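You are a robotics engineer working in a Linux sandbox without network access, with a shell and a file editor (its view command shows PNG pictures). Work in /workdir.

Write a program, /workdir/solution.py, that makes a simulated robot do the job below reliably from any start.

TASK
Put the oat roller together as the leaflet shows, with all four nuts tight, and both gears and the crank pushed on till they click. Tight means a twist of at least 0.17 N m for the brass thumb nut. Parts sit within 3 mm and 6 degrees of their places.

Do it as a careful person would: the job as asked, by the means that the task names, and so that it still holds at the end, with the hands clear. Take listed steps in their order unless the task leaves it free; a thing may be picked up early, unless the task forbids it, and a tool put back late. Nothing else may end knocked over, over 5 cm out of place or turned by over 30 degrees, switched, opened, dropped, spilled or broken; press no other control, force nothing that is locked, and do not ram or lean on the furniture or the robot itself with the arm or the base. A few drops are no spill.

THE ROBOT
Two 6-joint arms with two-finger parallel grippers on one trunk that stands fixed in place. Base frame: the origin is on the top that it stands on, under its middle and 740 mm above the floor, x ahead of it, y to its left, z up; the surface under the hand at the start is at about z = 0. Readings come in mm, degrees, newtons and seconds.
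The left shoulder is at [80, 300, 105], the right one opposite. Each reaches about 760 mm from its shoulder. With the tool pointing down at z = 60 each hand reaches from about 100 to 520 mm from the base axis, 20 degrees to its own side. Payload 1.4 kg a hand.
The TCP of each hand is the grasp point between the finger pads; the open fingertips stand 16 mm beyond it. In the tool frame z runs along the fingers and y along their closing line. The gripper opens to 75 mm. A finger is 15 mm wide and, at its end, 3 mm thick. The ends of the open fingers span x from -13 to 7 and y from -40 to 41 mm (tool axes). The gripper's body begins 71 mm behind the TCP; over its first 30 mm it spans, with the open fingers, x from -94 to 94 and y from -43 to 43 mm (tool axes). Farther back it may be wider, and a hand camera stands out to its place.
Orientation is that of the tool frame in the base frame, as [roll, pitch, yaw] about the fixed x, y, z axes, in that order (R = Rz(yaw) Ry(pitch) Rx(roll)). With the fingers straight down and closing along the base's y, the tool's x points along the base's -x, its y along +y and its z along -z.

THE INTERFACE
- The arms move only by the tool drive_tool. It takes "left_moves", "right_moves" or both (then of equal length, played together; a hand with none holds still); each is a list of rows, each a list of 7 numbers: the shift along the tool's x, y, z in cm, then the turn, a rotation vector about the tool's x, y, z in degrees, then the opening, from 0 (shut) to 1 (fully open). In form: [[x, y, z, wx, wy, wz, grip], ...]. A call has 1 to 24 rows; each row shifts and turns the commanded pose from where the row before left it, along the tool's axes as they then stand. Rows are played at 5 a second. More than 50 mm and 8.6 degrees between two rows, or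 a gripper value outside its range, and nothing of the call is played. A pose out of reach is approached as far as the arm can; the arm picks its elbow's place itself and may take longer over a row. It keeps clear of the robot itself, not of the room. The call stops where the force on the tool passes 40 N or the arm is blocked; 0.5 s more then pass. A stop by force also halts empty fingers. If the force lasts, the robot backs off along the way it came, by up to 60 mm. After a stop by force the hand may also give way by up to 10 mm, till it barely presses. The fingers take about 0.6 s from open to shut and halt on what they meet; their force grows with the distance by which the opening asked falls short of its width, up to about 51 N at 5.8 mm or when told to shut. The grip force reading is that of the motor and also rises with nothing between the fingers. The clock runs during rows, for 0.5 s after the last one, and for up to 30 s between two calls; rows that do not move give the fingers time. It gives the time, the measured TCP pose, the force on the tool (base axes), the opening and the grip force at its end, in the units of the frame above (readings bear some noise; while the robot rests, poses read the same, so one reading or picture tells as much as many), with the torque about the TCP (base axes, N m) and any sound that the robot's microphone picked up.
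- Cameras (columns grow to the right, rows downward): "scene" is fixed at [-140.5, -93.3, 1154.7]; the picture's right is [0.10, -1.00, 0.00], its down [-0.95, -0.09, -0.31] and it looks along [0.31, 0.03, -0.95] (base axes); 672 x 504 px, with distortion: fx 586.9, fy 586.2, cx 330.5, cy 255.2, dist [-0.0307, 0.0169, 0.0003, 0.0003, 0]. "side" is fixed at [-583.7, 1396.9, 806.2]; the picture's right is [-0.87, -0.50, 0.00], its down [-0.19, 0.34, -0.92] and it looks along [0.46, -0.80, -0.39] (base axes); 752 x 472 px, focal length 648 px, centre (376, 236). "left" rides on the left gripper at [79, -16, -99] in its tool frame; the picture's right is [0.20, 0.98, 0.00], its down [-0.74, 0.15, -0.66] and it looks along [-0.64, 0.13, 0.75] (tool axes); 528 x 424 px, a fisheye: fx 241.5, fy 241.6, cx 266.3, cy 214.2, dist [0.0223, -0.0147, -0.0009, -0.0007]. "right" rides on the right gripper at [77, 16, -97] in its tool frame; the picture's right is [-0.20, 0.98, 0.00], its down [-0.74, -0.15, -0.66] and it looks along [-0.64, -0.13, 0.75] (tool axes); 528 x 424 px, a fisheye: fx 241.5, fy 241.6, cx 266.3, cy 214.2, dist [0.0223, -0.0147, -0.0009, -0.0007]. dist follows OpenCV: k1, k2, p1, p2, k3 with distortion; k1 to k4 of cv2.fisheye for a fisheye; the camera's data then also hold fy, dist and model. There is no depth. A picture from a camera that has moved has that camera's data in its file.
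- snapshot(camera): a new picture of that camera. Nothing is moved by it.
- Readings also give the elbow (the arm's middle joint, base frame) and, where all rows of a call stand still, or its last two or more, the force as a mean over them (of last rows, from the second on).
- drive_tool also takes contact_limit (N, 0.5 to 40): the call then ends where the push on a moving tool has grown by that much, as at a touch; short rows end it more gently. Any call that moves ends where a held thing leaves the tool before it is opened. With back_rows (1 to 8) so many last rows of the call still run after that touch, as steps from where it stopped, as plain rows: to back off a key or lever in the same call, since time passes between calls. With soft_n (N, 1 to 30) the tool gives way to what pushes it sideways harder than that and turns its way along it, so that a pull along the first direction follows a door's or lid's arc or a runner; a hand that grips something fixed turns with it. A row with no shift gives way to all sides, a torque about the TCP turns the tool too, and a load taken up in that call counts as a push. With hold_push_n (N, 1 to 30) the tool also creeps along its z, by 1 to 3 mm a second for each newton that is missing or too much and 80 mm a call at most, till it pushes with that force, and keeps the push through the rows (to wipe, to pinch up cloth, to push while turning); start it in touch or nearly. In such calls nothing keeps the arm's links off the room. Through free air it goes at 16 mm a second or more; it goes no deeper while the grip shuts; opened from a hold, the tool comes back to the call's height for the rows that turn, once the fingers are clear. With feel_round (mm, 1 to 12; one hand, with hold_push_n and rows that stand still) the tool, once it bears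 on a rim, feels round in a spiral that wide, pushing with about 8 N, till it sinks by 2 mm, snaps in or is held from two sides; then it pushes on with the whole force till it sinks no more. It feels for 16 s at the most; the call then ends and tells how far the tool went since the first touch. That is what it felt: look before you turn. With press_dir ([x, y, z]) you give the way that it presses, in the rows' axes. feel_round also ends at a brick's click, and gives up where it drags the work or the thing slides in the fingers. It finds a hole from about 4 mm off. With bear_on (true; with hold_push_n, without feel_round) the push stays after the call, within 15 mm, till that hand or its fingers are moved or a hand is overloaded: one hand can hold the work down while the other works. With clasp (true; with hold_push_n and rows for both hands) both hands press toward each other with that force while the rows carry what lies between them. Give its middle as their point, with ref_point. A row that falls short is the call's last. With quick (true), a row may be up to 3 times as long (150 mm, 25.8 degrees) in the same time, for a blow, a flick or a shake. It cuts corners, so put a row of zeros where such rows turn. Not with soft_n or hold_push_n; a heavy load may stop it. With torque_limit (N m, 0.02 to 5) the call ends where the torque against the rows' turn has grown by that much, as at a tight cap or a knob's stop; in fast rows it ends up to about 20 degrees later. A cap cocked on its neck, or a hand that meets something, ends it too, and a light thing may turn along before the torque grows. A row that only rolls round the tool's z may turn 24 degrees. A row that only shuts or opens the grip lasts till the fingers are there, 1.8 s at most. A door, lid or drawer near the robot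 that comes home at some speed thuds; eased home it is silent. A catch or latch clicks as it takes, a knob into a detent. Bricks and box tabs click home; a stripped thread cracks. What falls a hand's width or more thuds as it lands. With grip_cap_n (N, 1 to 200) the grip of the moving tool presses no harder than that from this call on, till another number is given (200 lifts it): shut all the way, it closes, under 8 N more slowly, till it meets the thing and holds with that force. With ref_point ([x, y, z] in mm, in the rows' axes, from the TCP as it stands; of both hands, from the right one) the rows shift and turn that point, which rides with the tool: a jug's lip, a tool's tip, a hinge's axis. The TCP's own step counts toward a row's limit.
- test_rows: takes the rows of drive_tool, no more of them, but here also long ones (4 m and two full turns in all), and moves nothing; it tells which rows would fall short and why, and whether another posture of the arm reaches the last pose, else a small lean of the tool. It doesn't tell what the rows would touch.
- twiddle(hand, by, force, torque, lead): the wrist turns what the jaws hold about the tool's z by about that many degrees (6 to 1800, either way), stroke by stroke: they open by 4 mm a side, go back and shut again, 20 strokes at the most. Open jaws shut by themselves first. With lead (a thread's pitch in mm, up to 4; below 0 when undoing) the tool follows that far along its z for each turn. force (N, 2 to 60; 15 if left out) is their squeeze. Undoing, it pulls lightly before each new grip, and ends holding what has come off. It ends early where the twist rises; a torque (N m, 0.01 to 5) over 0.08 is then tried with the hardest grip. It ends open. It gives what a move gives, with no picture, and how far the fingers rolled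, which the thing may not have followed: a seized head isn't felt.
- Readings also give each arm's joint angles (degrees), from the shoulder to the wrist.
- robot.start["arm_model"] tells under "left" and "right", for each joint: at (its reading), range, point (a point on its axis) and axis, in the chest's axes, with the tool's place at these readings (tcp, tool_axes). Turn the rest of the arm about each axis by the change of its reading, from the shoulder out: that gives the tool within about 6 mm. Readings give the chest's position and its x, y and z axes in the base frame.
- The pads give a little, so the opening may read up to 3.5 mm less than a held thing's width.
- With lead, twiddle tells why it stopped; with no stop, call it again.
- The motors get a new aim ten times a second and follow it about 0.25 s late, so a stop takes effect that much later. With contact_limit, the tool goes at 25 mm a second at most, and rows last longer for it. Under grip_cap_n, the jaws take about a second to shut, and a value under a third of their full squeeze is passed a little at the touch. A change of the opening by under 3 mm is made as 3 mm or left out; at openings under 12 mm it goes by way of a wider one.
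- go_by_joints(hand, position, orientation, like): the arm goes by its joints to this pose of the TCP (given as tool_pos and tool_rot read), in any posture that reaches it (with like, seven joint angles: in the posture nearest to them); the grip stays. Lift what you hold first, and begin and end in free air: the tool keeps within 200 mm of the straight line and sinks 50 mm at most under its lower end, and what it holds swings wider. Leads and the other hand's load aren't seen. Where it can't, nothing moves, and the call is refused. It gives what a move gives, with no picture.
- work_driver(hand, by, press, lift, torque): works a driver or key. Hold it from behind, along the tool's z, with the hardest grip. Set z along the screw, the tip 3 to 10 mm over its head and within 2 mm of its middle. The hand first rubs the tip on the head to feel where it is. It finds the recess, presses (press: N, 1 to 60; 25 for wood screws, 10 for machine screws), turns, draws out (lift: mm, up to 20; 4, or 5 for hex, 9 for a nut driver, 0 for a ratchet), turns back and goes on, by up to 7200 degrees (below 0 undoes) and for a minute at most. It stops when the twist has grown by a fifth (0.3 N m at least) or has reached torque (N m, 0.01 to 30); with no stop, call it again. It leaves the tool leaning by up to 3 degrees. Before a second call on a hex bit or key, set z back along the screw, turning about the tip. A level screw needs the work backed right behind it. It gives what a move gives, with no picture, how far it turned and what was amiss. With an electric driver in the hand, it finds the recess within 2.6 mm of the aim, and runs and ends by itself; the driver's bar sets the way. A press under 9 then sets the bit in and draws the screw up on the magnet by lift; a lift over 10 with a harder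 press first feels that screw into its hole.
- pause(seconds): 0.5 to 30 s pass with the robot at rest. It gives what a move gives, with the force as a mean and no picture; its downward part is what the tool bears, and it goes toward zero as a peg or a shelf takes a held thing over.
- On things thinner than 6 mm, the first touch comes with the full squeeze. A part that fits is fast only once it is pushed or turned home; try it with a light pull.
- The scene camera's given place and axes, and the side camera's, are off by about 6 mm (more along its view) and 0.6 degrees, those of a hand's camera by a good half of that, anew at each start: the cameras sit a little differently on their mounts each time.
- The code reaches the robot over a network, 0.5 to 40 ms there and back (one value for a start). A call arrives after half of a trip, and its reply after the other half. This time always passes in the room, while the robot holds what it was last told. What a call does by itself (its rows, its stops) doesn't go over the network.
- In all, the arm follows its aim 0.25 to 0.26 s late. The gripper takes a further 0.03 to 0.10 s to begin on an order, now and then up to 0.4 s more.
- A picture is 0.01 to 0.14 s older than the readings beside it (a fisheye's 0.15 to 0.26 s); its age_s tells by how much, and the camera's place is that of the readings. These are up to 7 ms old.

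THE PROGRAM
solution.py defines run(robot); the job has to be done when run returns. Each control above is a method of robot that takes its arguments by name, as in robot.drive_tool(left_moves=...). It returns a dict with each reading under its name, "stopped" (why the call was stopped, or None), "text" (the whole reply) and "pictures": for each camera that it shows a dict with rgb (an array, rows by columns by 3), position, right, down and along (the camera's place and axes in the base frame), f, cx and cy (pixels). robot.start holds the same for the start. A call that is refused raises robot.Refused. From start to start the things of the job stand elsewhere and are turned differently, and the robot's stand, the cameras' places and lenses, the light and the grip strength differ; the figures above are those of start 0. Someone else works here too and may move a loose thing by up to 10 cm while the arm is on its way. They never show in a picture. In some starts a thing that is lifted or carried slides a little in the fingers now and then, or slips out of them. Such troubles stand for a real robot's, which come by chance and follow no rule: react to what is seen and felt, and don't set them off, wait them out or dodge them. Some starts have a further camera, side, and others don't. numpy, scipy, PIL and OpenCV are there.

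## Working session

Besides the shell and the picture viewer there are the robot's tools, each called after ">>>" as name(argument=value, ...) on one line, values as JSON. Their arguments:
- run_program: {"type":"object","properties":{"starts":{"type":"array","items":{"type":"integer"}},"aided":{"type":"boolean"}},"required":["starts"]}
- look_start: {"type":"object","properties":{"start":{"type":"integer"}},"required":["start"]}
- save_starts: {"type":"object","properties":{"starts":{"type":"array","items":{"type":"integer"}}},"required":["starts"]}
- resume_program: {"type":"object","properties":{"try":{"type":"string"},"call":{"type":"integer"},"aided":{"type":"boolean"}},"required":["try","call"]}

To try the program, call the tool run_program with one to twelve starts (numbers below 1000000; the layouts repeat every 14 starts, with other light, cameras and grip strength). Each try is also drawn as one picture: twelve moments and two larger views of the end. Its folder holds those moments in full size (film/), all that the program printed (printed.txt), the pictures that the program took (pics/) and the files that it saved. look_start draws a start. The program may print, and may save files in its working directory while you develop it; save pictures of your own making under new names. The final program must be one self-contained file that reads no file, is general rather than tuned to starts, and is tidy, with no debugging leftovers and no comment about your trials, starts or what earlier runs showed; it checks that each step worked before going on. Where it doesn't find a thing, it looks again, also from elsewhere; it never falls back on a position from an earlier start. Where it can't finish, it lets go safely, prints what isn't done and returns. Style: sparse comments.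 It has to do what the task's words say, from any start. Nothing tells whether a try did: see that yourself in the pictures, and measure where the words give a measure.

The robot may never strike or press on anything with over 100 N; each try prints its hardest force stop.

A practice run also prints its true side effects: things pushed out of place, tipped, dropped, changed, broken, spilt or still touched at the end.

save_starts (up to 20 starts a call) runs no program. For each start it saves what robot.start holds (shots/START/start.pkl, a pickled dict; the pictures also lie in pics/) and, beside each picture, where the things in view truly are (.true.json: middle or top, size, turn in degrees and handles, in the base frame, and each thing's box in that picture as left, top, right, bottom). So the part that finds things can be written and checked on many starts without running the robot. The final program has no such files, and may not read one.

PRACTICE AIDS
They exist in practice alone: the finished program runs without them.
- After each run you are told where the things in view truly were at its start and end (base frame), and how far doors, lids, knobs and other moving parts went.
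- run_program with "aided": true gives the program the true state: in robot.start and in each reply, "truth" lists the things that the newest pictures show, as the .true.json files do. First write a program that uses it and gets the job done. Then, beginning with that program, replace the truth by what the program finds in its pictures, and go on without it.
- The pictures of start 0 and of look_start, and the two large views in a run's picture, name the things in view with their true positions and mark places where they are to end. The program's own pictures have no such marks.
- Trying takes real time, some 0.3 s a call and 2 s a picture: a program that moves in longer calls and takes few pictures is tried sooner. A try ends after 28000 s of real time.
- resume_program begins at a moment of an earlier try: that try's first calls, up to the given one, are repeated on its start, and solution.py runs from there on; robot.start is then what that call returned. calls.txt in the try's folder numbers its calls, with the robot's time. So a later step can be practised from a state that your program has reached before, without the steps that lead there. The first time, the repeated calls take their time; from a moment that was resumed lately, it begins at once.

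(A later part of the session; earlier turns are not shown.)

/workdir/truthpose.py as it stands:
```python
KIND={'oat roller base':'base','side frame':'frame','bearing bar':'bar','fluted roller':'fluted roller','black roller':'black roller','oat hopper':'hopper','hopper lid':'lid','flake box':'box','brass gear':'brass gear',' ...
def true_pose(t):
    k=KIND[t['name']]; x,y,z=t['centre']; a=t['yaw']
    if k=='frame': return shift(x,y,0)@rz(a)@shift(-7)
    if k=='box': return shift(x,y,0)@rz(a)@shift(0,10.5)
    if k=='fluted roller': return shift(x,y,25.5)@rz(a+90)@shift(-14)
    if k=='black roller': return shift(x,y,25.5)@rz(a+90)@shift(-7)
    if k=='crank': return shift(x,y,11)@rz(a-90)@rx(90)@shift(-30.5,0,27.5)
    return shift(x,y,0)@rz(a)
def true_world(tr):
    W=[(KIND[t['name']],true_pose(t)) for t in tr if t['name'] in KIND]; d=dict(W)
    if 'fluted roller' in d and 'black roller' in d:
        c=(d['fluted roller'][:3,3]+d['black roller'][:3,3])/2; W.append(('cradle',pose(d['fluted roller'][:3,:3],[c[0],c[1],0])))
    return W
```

```bash
cd /workdir; ls; wc -l src/*; cat mk.sh fin.sh
```

```text
ba1.pkl
ba1.py
ba2.pkl
ba2.py
ba_lib.py
body.py
col.py
dev.py
dims.py
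e.py
e_body.py
e_drop.py
e_far.py
e_roll.py
e_where.py
ed.py
exp_lib.py
fd.py
fin.sh
fing.py
fit1.py
fs.py
kin1.py
kin2.py
kin3.py
layouts.pkl
lg.sh
lib0.py
m1.py
m2.py
m3.py
m4.py
mall.sh
mem.py
mem1.py
mem2.py
mk.sh
mkx.sh
mock.py
mont.py
more
mr.py
ov.py
ov2.py
pics
plot.py
rep.sh
runs
seatpaths.pkl
shots
solution.py
src
st2.py
start0
stoptest.py
sv.py
t1.py
t2.py
t3.py
t4.py
tr.py
truthpose.py
v
vw.py
   235 src/a_geom.py
   153 src/b_shape.py
    67 src/c_view.py
   133 src/d_parts.py
   473 src/e_world.py
   287 src/g_plan.py
   341 src/h_find.py
   145 src/h_marm.py
   150 src/i_a_scout.py
   352 src/i_job.py
   271 src/j_move.py
   265 src/k_haul.py
   391 src/l_job.py
    95 src/z_dev.py
  3358 total
cat src/*.py truthpose.py ${1:-e.py} > solution.py
# final build: no dev lines
cat src/[a-l]*.py | grep -v '#D$' > solution.py
python3 - <<'PY'
import ast,re
s=open('/workdir/solution.py').read(); t=ast.parse(s)
names=[n.name for n in ast.walk(t) if isinstance(n,(ast.FunctionDef,ast.ClassDef))]
names+=[x.id for n in t.body if isinstance(n,ast.Assign) for y in n.targets for x in ast.walk(y) if isinstance(x,ast.Name)]
names+=[(a.asname or a.name) for n in t.body if isinstance(n,(ast.Import,ast.ImportFrom)) for a in n.names]
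print('lines',s.count('\n'),'longest',max(map(len,s.split('\n'))),'unused:',[n for n in set(names) if len(re.findall(r'\b'+n+r'\b',s))<2 and not n.startswith('__')])
import builtins
defined=set(names)|set(dir(builtins))|{n.id for n in ast.walk(t) if isinstance(n,ast.Name) and isinstance(n.ctx,ast.Store)}|{n.arg for n in ast.walk(t) if isinstance(n,ast.arg)}|{n.name for n in ast.walk(t) if isinstance(n,ast.ExceptHandler)}
print('undefined:',{n.id for n in ast.walk(t) if isinstance(n,ast.Name)}-defined)
for f in ast.walk(t):
    if isinstance(f,ast.FunctionDef):
        st={n.id for n in ast.walk(f) if isinstance(n,ast.Name) and isinstance(n.ctx,ast.Store)}|{a.arg for a in f.args.args}
        ld={n.id for n in ast.walk(f) if isinstance(n,ast.Name) and isinstance(n.ctx,ast.Load)}
        if st-ld-{'_','self'}: print('unused local',f.name,st-ld-{'_','self'})
attrs={n.attr for n in ast.walk(t) if isinstance(n,ast.Attribute) and isinstance(n.ctx,ast.Store)}-{n.attr for n in ast.walk(t) if isinstance(n,ast.Attribute) and isinstance(n.ctx,ast.Load)}
print('write-only attrs',attrs)
PY
```

```bash
cd /workdir; cat src/g_plan.py src/h_marm.py
```

```text
# ---------------------------------------------------------------- keeping clear

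def beads(a, b, radius, count):
    return np.c_[np.linspace(a, b, count), np.full(count, radius)]


LINK_BALLS = ((1, beads((0, 0, 130), (0, 0, 225), 38, 3)), (2, beads((0, 0, 0), (-50, 0, 10), 52, 2)),
              (2, beads((-60, 0, 50), (-60, 0, 245), 38, 6)), (3, beads((0, 0, 0), (0, 0, 74), 42, 3)),
              (3, beads((-55, 0, 74), (-55, 0, 74), 42, 1)))
FIXED_BALLS = np.vstack([beads((0, 0, 5), (0, 0, 25), 48, 2), beads((0, 0, 65), (0, 0, 65), 38, 1),
                         beads((0, 0, 75), (-165, 0, 600), 28, 22), beads((-70, 0, 560), (-110, 0, 780), 80, 4)]
                        + [beads((60, y, 10), (75, y, 110), 52, 4) for y in (-300, 300)])
PARKED = (-28, 70, 84, 90, 0)
FOOT_PLATES = np.array([(x, s * y, 4) for s in (-1, 1) for x in range(22, 103, 8) for y in range(200, 401, 8)], float)


def arm_balls(arm, q, hand=True):
    """Centres (..., n, 3) and radii (n) of the spheres round an arm and what it holds."""
    F = arm.links(q, False)
    sets = [(F[k], balls) for k, balls in LINK_BALLS]
    if hand:
        tool = F[5] @ shift(*TCP_FROM_WRIST)
        sets.append((tool, hand_shape(5 * int(np.ceil(arm.grip / 5)), arm.chain.sign).balls))
        sets += [(tool @ t.rel, t.shape.balls) for t in arm.world.things if t.parent is arm]
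    return np.concatenate([apply(T, b[:, :3]) for T, b in sets], -2), np.concatenate([b[:, 3] for _, b in sets])


def hand_room(shape, T, P):
    """The least room (mm) between the hand at T and the table or some points; its body counts as nearer than its fingers."""
    P, heights = apply(inv(T), P), apply(T, shape.hull)[:, 2] - 4 * (shape.hull[:, 2] < -20)
    return (shape.depth(P[shape.near(P, 14)]) - 4 * (np.arange(len(shape.solids)) >= 6)).min(initial=min(heights.min(), 12))


class Room:
    """Everything that one arm must keep clear of. `extra` holds (shape, pose) pairs that are not there yet."""

    def __init__(self, arm, skip=(), extra=(), alone=False, slack=0.0):
        self.arm, self.slack, world = arm, slack, arm.world
        solids = [(t.shape, t.pose) for t in world.things if t not in skip and not t.lost and t.parent is not arm]
        P = np.vstack([FOOT_PLATES] + [apply(T, shape.skin[0]) for shape, T in solids + list(extra)])
        P = P[P[:, 2] > 2]
        self.points = P[np.argsort(P[:, 1])]
        self.columns, self.tree = self.points.T.copy(), cKDTree(self.points, balanced_tree=False)
        others = [] if alone else [np.column_stack(arm_balls(h, h.q)) for h in world.hands if h is not arm]
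        self.balls = np.vstack([FIXED_BALLS] + [b + [0, 0, 0, 24] for b in others])
        self.wall = next((inv(t.pose)[0] for t in world.of('leaflet') if not t.lost), np.zeros(4))

    def wall_gaps(self, P):
        """How far points are from the wall behind the leaflet, and from what stands out of it higher up."""
        return np.interp(P[..., 2], (200, 340), (218, 150)) - P @ self.wall[:3] - self.wall[3]

    def ball_gaps(self, q):
        return self.gaps_round(*arm_balls(self.arm, q))

    def gaps_round(self, C, r):
        d = np.minimum(C[..., 2], self.wall_gaps(C))
        for group, reach in ((r > 25, 75), (r <= 25, 45)):
            d[..., group] = np.minimum(d[..., group], self.tree.query(C[..., group, :], distance_upper_bound=reach)[0])
        flat = C.reshape(-1, 3)
        near = self.balls[cKDTree(flat, balanced_tree=False).query(self.balls[:, :3], distance_upper_bound=160)[0] < self.balls[:, 3] + r.max() + 20]
        if len(near):
            d = np.minimum(d, (cdist(flat, near[:, :3]) - near[:, 3]).min(1).reshape(d.shape))
        for k in range(4):
            d[..., 13:] = np.minimum(d[..., 13:], np.linalg.norm(C[..., 13:, :] - C[..., k, None, :], axis=-1) - r[k] - 8)
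        return np.minimum(d - r, 20)

    def hand_gap(self, T, opening):
        shape = hand_shape(round(opening), self.arm.chain.sign)
        corners = apply(T, shape.hull)
        low, high = corners.min(0) - 14, corners.max(0) + 14
        x, _, z = strip = self.columns[:, slice(*np.searchsorted(self.columns[1], (low[1], high[1])))]
        return min(hand_room(shape, T, strip.T[(x > low[0]) & (x < high[0]) & (z > low[2])]), self.wall_gaps(corners).min())

    def crowding(self, poses, opening):
        """A cost for passing through these tool poses; infinite if something is in the way."""
        room, least = 12.0, 1 - self.slack
        for T in poses:
            room = min(room, self.hand_gap(T, opening))
            if room < least:
                return np.inf
        C, r = arm_balls(self.arm, self.arm.joints_for(poses, False)[0], False)
        room, covers = min(room, self.gaps_round(C, r).min()), hand_shape(round(opening), self.arm.chain.sign).balls
        for T, links in zip(poses, C):
            balls = np.vstack([self.balls, np.c_[links[:4], r[:4]]])
            room = min(room, (cdist(balls[:, :3], apply(T, covers[:, :3])) - balls[:, 3:] - covers[:, 3]).min())
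        C, r = np.vstack([C[-1], apply(poses[-1], covers[:, :3])]), np.r_[r, covers[:, 3]]
        from_other_arm = (np.linalg.norm(C[:, :2] - self.arm.chain.foot[:2] * (1, -1), axis=1) - r).min()
        return 4 / (max(room, 1) + 1) - 0.3 + max(1 - room, 0) + max(100 - from_other_arm, 0) / 20 if room >= least else np.inf

    def best(self, paths, costs, opening, patience=60):
        """Of some paths (n, k, 4, 4) of the tool, the cheapest one that can be followed: (cost, index)."""
        costs = costs + strain(self.arm, paths, self.slack).max(1)
        found = (np.inf, None)
        for i in np.argsort(costs)[:patience]:
            if costs[i] >= found[0] - 0.1:
                break
            cost = costs[i] + self.crowding(paths[i], opening)
            if cost < found[0]:
                found = (cost, i)
        return found

    def raised(self, q, lift, pull):
        """The posture q with the wrist lifted and drawn toward a middle distance."""
        foot = self.arm.chain.foot
        w = self.arm.chain.frames(q)[3][:3, 3] - foot
        r = w[0] * np.cos(np.radians(q[0])) + w[1] * np.sin(np.radians(self.arm.chain.sign * q[0])) - 20
        w = np.array([max(r + pull * (210 - r), 40), w[2] + lift])
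        d, fore = np.clip(np.linalg.norm(w), 150, 505), np.hypot(*FORE)
        elbow = np.arccos((d * d - UPPER ** 2 - fore ** 2) / (2 * UPPER * fore))
        shoulder = np.degrees(np.arctan2(*w) - np.arctan2(fore * np.sin(elbow), UPPER + fore * np.cos(elbow)))
        elbow = np.degrees(elbow) + STRAIGHT
        return np.clip([q[0], shoulder, elbow, q[1:4].sum() - shoulder - elbow, q[4], q[5]], Q_LOW + 4, Q_HIGH - 4)

    def route(self, a, b):
        """Joint waypoints from a to b that keep clear, or None."""
        ends = self.ball_gaps(np.array([a, b]))
        places = arm_balls(self.arm, np.array([a, b]))[0]

        def shortfall(Q, margin):
            C, r = arm_balls(self.arm, Q)
            need = [gaps - 2 + 0.2 * np.maximum(np.linalg.norm(C - c, axis=-1) - 45, 0) for gaps, c in zip(ends, places)]
            return np.max(np.minimum(np.minimum(*need), margin) - self.gaps_round(C, r))

        def clear(p, q, margin):
            key = frozenset((p.tobytes(), q.tobytes())), margin
            if key not in tried:
                Q = np.linspace(p, q, int(span(p, q) / 14) + 2)
                tried[key] = all(shortfall(part, margin) <= 0 for part in (Q[2::5], Q) if len(part))
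            return tried[key]

        def span(p, q):
            return np.abs(p - q) @ [6.5, 6, 5, 3.5, 2.5, 1.8]

        def length(way):
            return sum(map(span, way, way[1:]))

        def exits(q, margin):
            T = self.arm.chain.forward(q)
            asides = [T @ shift(z=-50)] + [moved(T, rz(a)[:3, :3] @ (45, 0, 15)) for a in range(0, 360, 45)]
            steps = [[q, p] for p, room in zip(*self.arm.chain.inverse(np.array(asides))) if room > 2]
            found = []
            for way in [[q]] + steps:
                if len(found) < 10 and clear(q, way[-1], margin):
                    lifted = [self.raised(way[-1], lift, pull) for lift in (40, 90, 150, 230) for pull in (0, 0.35, 1)]
                    found += [way] + [way + [p] for p in lifted if clear(way[-1], p, margin)]
            folded = (way + [np.r_[way[-1][0], PARKED]] for way in found)
            return found + list(islice((way for way in folded if clear(*way[-2:], margin)), 1))

        def explore(trees, margin, count):
            for k in range(count):
                own, other = trees[k % 2], trees[1 - k % 2]
                way, size = own[-1 - int(rng.random() ** 2 * len(own))], rng.random() ** 2
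                q = way[-1] + size * (rng.random(6) * (other[0][0] - way[-1]) + rng.normal(size=6) * [20, 8, 8, 30, 30, 30])
                q = self.raised(q, size * rng.uniform(0, 150), size * rng.random())
                if clear(way[-1], q, margin):
                    own.append(way + [q])
                    for mate in sorted(other, key=lambda w: span(w[-1], q))[:2]:
                        if clear(q, mate[-1], margin):
                            return (way + [q] + mate[::-1])[::1 - 2 * (k % 2)]
            return None

        def shortened(way, margin):
            if len(way) < 3:
                return way
            reach = next(k for k in range(len(way) - 1, 0, -1) if k == 1 or clear(way[0], way[k], margin))
            return way[:1] + shortened(way[reach:], margin)

        tried, rng = {}, self.arm.world.rng
        for margin, count in ((16, 250), (6, 1500)):
            if clear(a, b, margin):
                return np.array([a, b])
            trees = exits(a, margin), exits(b, margin)
            ways = sorted((p + q[::-1] for p, q in product(*trees)), key=length)
            if all(trees):
                ways = ways[:60] + ways[60::3] + [trees[0][-1] + trees[1][-1][::-1]]
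                way = next((way for way in ways if all(clear(p, q, margin) for p, q in zip(way, way[1:]))), None)
                way = way or explore(trees, margin, count)
                if way:
                    return np.array(shortened(way, margin))
        return None


def strain(arm, poses, slack=0.0):
    """A cost for tool poses near the joints' limits; infinite beyond them."""
    margin = arm.joints_for(poses, False)[1]
    return np.where(margin > 3 - slack, 8 / np.maximum(margin, 2.5), np.inf)


# ---------------------------------------------------------------- ways to hold things

class Grip:
    def __init__(self, tool, centre, width, cost):
        self.tool, self.centre, self.width, self.cost = tool, np.array(centre, float), width, cost

    def opening(self, spare):
        return max(self.width + 2 * spare, 13)


def grips(centre, closing, width, leans, depth, cost=0.0, flips=(0, 180)):
    """Grips from above (along the thing's -z), the contact `depth` beyond the TCP."""
    anchor = pose(np.array([np.cross(closing, (0, 0, -1)), closing, (0, 0, -1)]).T, centre)
    return [Grip(anchor @ rz(flip) @ ry(lean) @ shift(z=-depth), centre, width, cost + (lean / 55) ** 2)
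            for flip in flips for lean in leans]


X, Y, Z = np.eye(3)
PINCHES = {'frame': [((x, 0, z), Y, 21) for x in (-2, 2) for z in (80, 81.5, 83)],
           'bar': [((0, 0, 18.5), Y, 4.8), ((0, -14, 4.9), Z, 9.8), ((0, 14, 4.9), Z, 9.8)],
           'nut': [((0, 0, 5.5), X, 23.5), ((0, 0, 9.5), X, 23.5)], 'white gear': [((0, 0, 6), X, 35)], 'brass gear': [((0, 0, 6), X, 27.5)],
           'box': [((0, 0, 20), X, 58), ((0, 0, 20), Z, 40)] + [((0, -70.5, 22), ry(a)[:3, 0], 18.8) for a in range(0, 180, 30)],
           'crank': [((42, 0, -55), Y, 22), ((42, 0, -55), Z, 22)],
           'hopper': [((0, 0, 14), Y, 41.2), ((52.5, 0, 71), X, 3), ((52.5, 30, 71), X, 3), ((0, 44.5, 71), Y, 3), ((36, 44.5, 71), Y, 3)]}


def all_round(centre, closing, width):
    """Grips from every side, for a thing that has toppled."""
    ahead = unit(np.cross(closing, (0.3, 0.5, 0.8)))
    anchor = pose(np.array([np.cross(closing, ahead), closing, ahead]).T, centre)
    return [Grip(anchor @ rz(flip) @ ry(lean) @ shift(z=-11.5), centre, width, 0.5 + max(centre[2] - 80, 0) / 2) for flip in (0, 180) for lean in range(0, 360, 8)]


@lru_cache(None)
def grips_of(kind, toppled=False):
    leans = (-55, -47, -40, -30, -15, 0, 15, 30, 45)
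    out = [grip for pinch in PINCHES[kind] for grip in all_round(*pinch)] if toppled else []
    if kind == 'frame':
        for y, z in ((-38, 68), (-26, 66), (0, 71), (26, 66), (38, 68)):
            out += grips((0, y, z), X, 15.8, leans, 7.5, abs(y) / 30)
    elif kind == 'box':
        out += grips((0, -70.5, 22), X, 18.8, leans, 7) + grips((0, -74.5, 23), X, 18.8, leans, 9, 0.5)
        for a in (-1, 1):
            out += grips((a * 26.8, 0, 35.5), X, 4.4, leans, 11.5, 0.6)
            for x, flip in ((-1.8, 0), (1.8, 180)):
                out += grips((x, a * 56.2, 36.5), Y, 4.4, (-20,), 12, 1.0, (flip,))
    elif kind in ROLLERS:
        for x, (depth, cost) in product((-8, 0, 8), ((8, 0), (12.5, 0.6))):
            out += grips((x, 0, 0), Y, 31, leans, depth, cost + abs(x) / 30)
        out += grips((0, 0, 12), X, 60, (-15, 0, 15), 12, 0.8) + grips((0, 0, 13.5), X, 60, (-45, -38, -28, 28), 13.5, 1.0)
    elif kind == 'bar':
        for az in range(0, 180, 15):
            out += grips((0, 0, 16.5), rz(az)[:3, 0], 4.8, (-15, 0, 15), 11.8, 0, (0,))
            out += grips((0, 0, 18), rz(az)[:3, 0], 4.8, (-45, -38, -28, 28), 13, 0.2, (0,))
    elif kind == 'nut':
        out += grips((0, 0, 9.5), X, 23.5, leans[3:-1], 10, 0, (0,)) + grips((0, 0, 11), X, 23.5, leans, 13, 0.3, (0,))
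    elif kind in ROUND:
        width = 35 if kind == 'white gear' else 27.5
        out += grips((0, 0, 7.5), X, width, leans[3:-1], 12, 0, (0,)) + grips((0, 0, 9), X, width, leans, 13.5, 0.3, (0,))
    elif kind == 'crank':
        lying = [grips((14, -z, 0), X, 6, leans, 10, z / 50) for z in (24, 32)] + [grips((40, -55, 0), Y, 22, leans, 9, 1)]
        for g, side in product(sum(lying, []), (90, -90)):
            turned = rx(90) if side > 0 else rx(90) @ ry(180) @ shift(-2 * g.centre[0])
            out.append(Grip(turned @ g.tool, apply(turned, g.centre), g.width, g.cost))
    elif kind == 'hopper':
        for k in (-20, 0, 20):
            out += grips((k, 44.5, 71.5), Y, 3, leans, 11.5, abs(k) / 30) + grips((52.5, k, 71.5), X, 3, leans, 11.5, 0.2 + abs(k) / 30)
    elif kind == 'lid':
        for az in range(0, 180, 15):
            out += grips((0, 0, 24), rz(az)[:3, 0], 25, leans, 8, 0, (0,))
    elif kind == 'base':
        for at, az in product(STUDS, range(0, 360, 30)):
            out += grips((*at, 100), rz(az)[:3, 0], 5.8, (-60, -45, -30, -15, 0), 2, 0, (0,))
    own = shape_of(kind).skin[0]

    def clear(grip, opening, margin):
        return hand_shape(round(opening)).clears(apply(inv(grip.tool), own), margin)

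    return [g for g in out if clear(g, g.width + 1.6, 0.1) and (clear(g, g.opening(6), 1) or clear(g, g.opening(3), 1))]


def grips_for(thing):
    """The grips that can be taken on a thing as it lies."""
    return [g for g in grips_of(thing.kind) if (thing.pose @ symmetries(thing.kind) @ g.tool)[:, 2, 2].min() < -0.25]


def over_table(kind, T, grip):
    """Whether a grip on a thing at T keeps the hand off the table."""
    hand = hand_shape(round(grip.opening(3)), 1.0).hull
    return (apply(T @ symmetries(kind) @ grip.tool, hand)[..., 2] - 4 * (hand[:, 2] < -20)).min(1).max() > 1


@lru_cache(None)
def symmetries(kind):
    if kind in ROLLERS:
        return rx(np.arange(0, 360, 10.0))
    return rz(np.arange(0, 360, 15.0 if kind in ROUND else 180.0 if kind in ('bar', 'hopper', 'lid') else 360.0))


# ---------------------------------------------------------------- moving an arm

UP = np.array([0.0, 0.0, 1.0])
STIFFNESS = np.array([300, 440, 400, 11, 14.5, 11]) * np.pi / 180


class Trouble(Exception):
    """A step did not work; it may be tried again."""


class Arm(ArmModel):
    """`aim` is the commanded pose as far as it is known, `target` the readings it should lead to."""

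    def __init__(self, robot, world, side):
        super().__init__(world, side)
        self.robot, self.clicked, self.hold, self.place = robot, False, None, None
        self.read(robot.start)
        self.target, self.aim, self.grip = self.q, self.chain.forward(self.q), self.opening
        self.push = None

    def read(self, reply):
        R = Rotation.from_euler('xyz', reply[self.side + '_tool_rot'], degrees=True).as_matrix()
        self.q = self.chain.inverse(pose(R, reply[self.side + '_tool_pos']))[0]
        self.opening, self.squeeze = reply[self.side + '_opening'], reply[self.side + '_finger_force']
        self.force = np.array(reply.get(self.side + '_mean force', reply[self.side + '_force']), float)
        self.torque = np.array(reply[self.side + '_wrist_torque'], float)
        self.stopped = reply.get('stopped')
        self.clicked |= any(sound in line for line in reply.get('text', '').split('\n') if 'heard' in line for sound in ('snap', 'click'))
        self.note(reply)  #D

    @property
    def held(self):
        return next((t for t in self.world.things if t.parent is self), None)

    def give(self, q, push=None):
        """How far the soft joints must be aimed beyond q to carry the load and put a (point, force) on it."""
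        loads = [push] if push else []
        if self.held and self.load:
            loads.append((apply(self.held.rel, self.held.shape.middle), self.load * UP))
        return sum((self.chain.effort(q, *load) for load in loads), np.zeros(np.shape(q))) / STIFFNESS

    def resync(self):
        self.target, self.push = self.q, None
        self.aim = self.chain.forward(self.q + self.give(self.q))

    def play(self, aims, grips, **options):
        rows, stride = [], 3 if options.get('quick') else 1
        for B, grip in zip(aims, grips):
            d, a = gap(self.aim, B)
            count, A = int(max(d / 48, a / 8.3) / stride) + 1, self.aim
            for k in range(count):
                C = blend(A, B, (k + 1) / count)
                step, self.aim = twist_of(inv(self.aim) @ C), C
                rows.append([*map(float, step[3:] / 10), *map(float, np.degrees(step[:3])), min(grip, 75) / 75])
        self.grip = grips[-1]
        calls = -(-len(rows) // 24)
        for k in range(calls):
            part = rows[k * len(rows) // calls:(k + 1) * len(rows) // calls]
            reply = self.robot.drive_tool(**{self.side + '_moves': part}, **options)
            self.read(reply)
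            if self.held and self.load and self.opening < max(self.hold.width - 6, 0.8):
                self.lose()
            if self.stopped or 'out of reach' in reply['text']:
                self.stopped = self.stopped or 'out of reach'
                self.resync()
                return False
        return True

    def lose(self):
        thing, self.load = self.held, 0.0
        self.world.put_on_table(thing, moved(thing.pose, -thing.middle[2] * UP), 30, 30)
        thing.lost = thing.dropped = True
        self.resync()
        raise Trouble('the %s slipped out of the fingers' % thing.kind)

    def follow(self, way, pace=35, trust=0.5, push=None, grip=None, rest=2, **options):
        """Goes through joint waypoints; in free air, `trust` of the remaining error is learnt."""
        way = [self.target, *way]
        Q = np.vstack([np.linspace(a, b, int(np.abs(a - b).max()) + 2) for a, b in zip(way, way[1:])])
        share = np.linspace(0, 1, len(Q))[:, None]
        Q = Q + share * self.give(Q, push) + (1 - share) * self.give(Q, self.push)
        T = self.chain.forward(Q)
        turns = np.degrees(np.linalg.norm(log_rot(np.swapaxes(T[:-1, :3, :3], 1, 2) @ T[1:, :3, :3]), axis=1))
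        time = np.cumsum(np.r_[0, np.maximum(np.linalg.norm(np.diff(T[:, :3, 3], axis=0), axis=1) / pace,
                                             turns / (20 if options.get('quick') else min(7.5, pace / 2))) + 1e-9])
        count = int(time[-1] + 1 + 1.2 * (time[-1] > 1))
        speed = np.minimum(np.minimum(np.arange(count), np.arange(count)[::-1]) + 1, 2.0)
        at = np.cumsum(speed) / speed.sum() * time[-1]
        aims = self.chain.forward(np.stack([np.interp(at, time, joint) for joint in Q.T], -1))
        aims = [*aims, *[aims[-1]] * rest]
        self.target, self.push = way[-1], push
        if not self.play(aims, [self.grip if grip is None else grip] * len(aims), **options):
            return False
        self.aim = blend(self.aim, self.chain.forward(self.q + self.give(self.q, push)), trust)
        return True

    def line(self, T, pace=12, **options):
        A = self.tool_at(self.target)
        count = int(max(gap(A, T)) / 5) + 1
        Q, margin = self.joints_for(np.array([blend(A, T, (k + 1) / count) for k in range(count)]))
        if margin.min() < -3:
            raise Trouble('a pose is out of reach')
        return self.follow(np.clip(Q, Q_LOW - 1, Q_HIGH + 1), pace, **options)

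    def retreat(self, distance=36):
        """Draws the hand back along its fingers, as far as the joints allow."""
        ways = [self.pose @ shift(z=-distance * k) for k in (1, 0.8, 0.6)] + [moved(self.pose, distance * k * UP) for k in (0.7, 0.4)]
        for T in ways:
            if self.joints_for(T)[1] > -2.5:
                return self.line(T, 8)

    def settle(self, T, point, free=UP, within=0.35):
        """Brings a point of the tool frame to where T has it; along `free` a larger error is let pass."""
        for _ in range(5):
            error = apply(self.pose, point) - apply(T, point)
            if np.linalg.norm(error - 0.65 * free * (error @ free)) < within and gap(self.pose, T)[1] < 0.5:
                break
            self.line(T, trust=0.6)
        log('settle', np.round(error, 2))  #D

    def travel(self, q, grip=None):
        self.grip = max(self.grip, grip or 0)
        way = Room(self).route(self.target, q)
        if way is None:
            raise Trouble('no clear way for the %s arm' % self.side)
        if not self.follow(way[1:], 32 if self.held else 42, grip=grip):
            raise Trouble('the %s arm was stopped on its way: %s' % (self.side, self.stopped))

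    def fingers(self, opening, **options):
        return self.play([self.aim] * 2, [opening] * 2, **options)

    def picture(self):
        self.forget_play(np.exp(-np.abs(self.q - self.seen_at).max() / 15))
        self.seen_at = self.q
        return self.robot.snapshot(camera=self.side)['pictures'][self.side]

    def look(self, view=None, skip=None):
        self.view, things = view or View(self.picture()), [t for t in self.world.things if t is not skip]
        before = self.camera  #D
        for _ in range(1 if self.settled else 2):
            tracks = self.world.observe(self, self.view, things, self.held is None and self.opening > 12)
            self.looks += sum(t.quality > 0.5 for t in tracks) > 2
        self.drawn(tracks, before)  #D
```

```bash
cd /workdir; cat src/i_a_scout.py
```

```text
# ---------------------------------------------------------------- keeping track of things

LOOKOUTS = (((-15, 75, 82, 60, 110), (5, 60, -50)), ((15, 45, 82, 60, 110), (35, -20)), ((-15, 75, 82, 120, -110), (110, 50, -10)))


def flat_axes(thing):
    return pose(thing.pose[:3, :3].T, thing.shape.middle)


class Scout:
    def __init__(self, robot):
        self.robot, self.world = robot, World()
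        self.arms = [Arm(robot, self.world, side) for side in ('left', 'right')]
        self.scene = FixedEye(self.world, robot.start['pictures']['scene'])
        self.base, self.table, self.reserved = self.world.of('base')[0], None, []
        self.tried, self.poised = None, []

    def loose(self, *kinds):
        """The parts that still lie about, of some kinds or of all."""
        return [t for t in self.world.of(*(kinds or SEATS)) if t.parent is None and not t.lost]

    def park(self, arm, avoid=None):
        """Puts an arm up out of the way, and clear of the spheres `avoid`."""
        parked, room = np.abs(arm.target[1:] - PARKED).max() < 2, Room(arm)

        def space(yaw):
            C, r = arm_balls(arm, np.r_[yaw, PARKED])
            if room.ball_gaps(np.r_[yaw, PARKED][None]).min() < 15:
                return -np.inf
            return 0 if avoid is None else min((cdist(C, avoid[0]) - r[:, None] - avoid[1])[5:].min(), 70)

        yaw = max([arm.target[0]] * int(parked) + [-15, -40, 10, -65, 35, -90], key=space)
        if not parked or yaw != arm.target[0]:
            arm.travel(np.r_[yaw, PARKED])

    def go(self, arm, q, grip=None):
        for other in self.arms:
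            if other is not arm:
                self.park(other, arm_balls(arm, q))
        arm.travel(q, grip)

    def shoot(self, eye):
        if eye is self.scene:
            shot = Shot(self.world, eye, self.robot.snapshot(camera='scene')['pictures']['scene'])
            self.world.observe(eye, shot.view)
            scene_log(self, shot)  #D
        else:
            shot = Shot(self.world, eye, eye.picture())
            eye.look(shot.view)
        return shot

    def find(self, things, shots, area, least=0.66):
        for thing in things:
            thing.lost = True
        Chart(self.world, [shot for shot in shots if shot.eye.settled], area).find(things, least)
        log('find', *['%s %s' % (t.kind, '--' if t.lost else '%s %d %.2f' % (np.round(t.pose[:2, 3]), yaw_of(t.pose), t.sure)) for t in things])  #D
        return not any(thing.lost for thing in things)

    def survey(self):
        shots = [] if self.scene.settled else [Shot(self.world, self.scene, self.robot.start['pictures']['scene'])]
        for arm in self.arms:
            arm.follow([np.r_[arm.q[0], PARKED[:4], arm.q[5]], np.r_[-45, PARKED]], 42)
        shots.append(self.shoot(self.scene))
        self.scene.settled = True
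        self.find(self.world.things, shots, EVERYWHERE, 0.88)
        for thing in self.world.known:
            self.world.tie(thing, self.scene)
        self.search(self.world.things, shots)
        corners = [apply(t.pose, t.shape.hull) for t in self.world.things] + [FOOT_PLATES, [(-48, 0, 0)]]
        self.table = ConvexHull(np.vstack(corners)[:, :2]).equations
        for thing in self.world.of(*TWO_WAYS):
            if thing.sure < (0.4 if thing is self.base else 0.2):
                self.refind(thing, shots)

    def search(self, things, shots):
        """Looks over the whole table, from more and more places, until these things are found."""
        for posture, yaws in LOOKOUTS:
            for arm, yaw in product(self.arms, yaws):
                q = np.r_[yaw, posture]
                if Room(arm, alone=True).ball_gaps(q[None]).min() > 15:
                    self.go(arm, q, 75)
                    shots.append(self.shoot(arm))
            if self.find(things, shots, EVERYWHERE):
                return
        raise Trouble('not found: ' + ', '.join(thing.kind for thing in things if thing.lost))

    def vantage(self, spot, distance, shun=()):
        """Brings a hand's camera to where it sees a spot well, from another side than the places `shun`; returns the arm."""
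        views = (rz(np.arange(0, 360, 30.0))[:, None] @ ry(np.arange(12, 70, 14.0)) @ rx(180)).reshape(-1, 4, 4)
        views = (views[:, None] @ rz(np.arange(0, 360, 45.0))).reshape(-1, 4, 4)
        cost = 4 * (1 + views[:, 2, 2]) + sum(np.clip(12 * (views[:, :3, 2] @ unit(spot - eye) - 0.75), 0, 3) for eye in shun)
        found = []
        for arm in self.arms:
            G = shift(*spot) @ views @ shift(z=-distance) @ rx(-15) @ inv(arm.mount)
            Q = arm.joints_for(G, False)[0]
            total, i = Room(arm, alone=True).best(G[:, None], cost + np.abs(Q - arm.q).sum(1) / 300 + 9 * (G[:, 2, 3] < 105), 110, 200)
            if i is not None:
                found.append((total, arm, Q[i]))
        if not found:
            raise Trouble('a place cannot be looked at')
        _, arm, q = min(found, key=lambda f: f[0])
        self.go(arm, q, 75)
        return arm

    def refind(self, thing, shots=()):
        """Looks for a thing round its last place, and then everywhere, until it is plain how it lies."""
        spot, shots, eyes, missed = thing.middle, list(shots), [], 0
        things = [thing, *self.world.of(*ROLLERS)] if thing.kind == 'cradle' else [thing]
        if not shots:
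            shots.append(self.shoot(self.scene))
            self.find(things, shots, (spot[:2] - 330, spot[:2] + 330), 0.8)
        for _ in range(6):
            if thing.lost and missed >= 2:
                thing.dropped, eyes, missed = thing.kind in TUMBLES, [], 0
                self.search(things, shots)
            spot = spot if thing.lost else thing.middle
            arm = self.vantage(spot, 300 if thing.lost else 230 if thing.shape.radius > 25 else 170, eyes)
            thing.lost = True
            eyes.append(arm.camera[:3, 3])
            shots.append(self.shoot(arm))
            if not self.find(things, shots, (spot[:2] - 240, spot[:2] + 240)):
                missed += 1
            elif len(eyes) > thing.dropped and thing.sure > (0.3 if thing is self.base else 0.15) or len(eyes) > 2 + (thing is self.base):
                thing.dropped = False
                return
        if thing.lost:
            raise Trouble('not found: ' + thing.kind)

    def review(self):
        """Finds anew what is lost, or no longer shows where it was."""
        view, gone = self.shoot(self.scene).view, [t for t in self.world.things if t.lost]
        for thing in self.loose() + [self.base]:
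            if thing.match is not None:
                gone += [thing] * (thing.match < min(0.3, thing.shown - 0.2))
                thing.shown = thing.match
        for thing in gone:
            log('GONE', thing.kind, thing.lost, thing.match, np.round(thing.middle))  #D
            if any(t.parent is thing for t in self.world.things):
                self.world.widen(self.scene, view, thing, [spread((0, 0, k / 3), (k, k, 0)) for k in (6, 15, 40)], flat_axes(thing))
            else:
                self.refind(thing)

    def sight(self, arm, thing):
        arm.look()
        self.world.widen(arm, arm.view, thing, [spread((0, 0, thing.turn_shows * k / 1.5), (k, k, 0)) for k in (4, 11)], flat_axes(thing))
        if (thing.match or 0) < 0.38:
            thing.lost = not any(t.parent is thing for t in self.world.things)
            raise Trouble('the %s is not where it was' % thing.kind)
```

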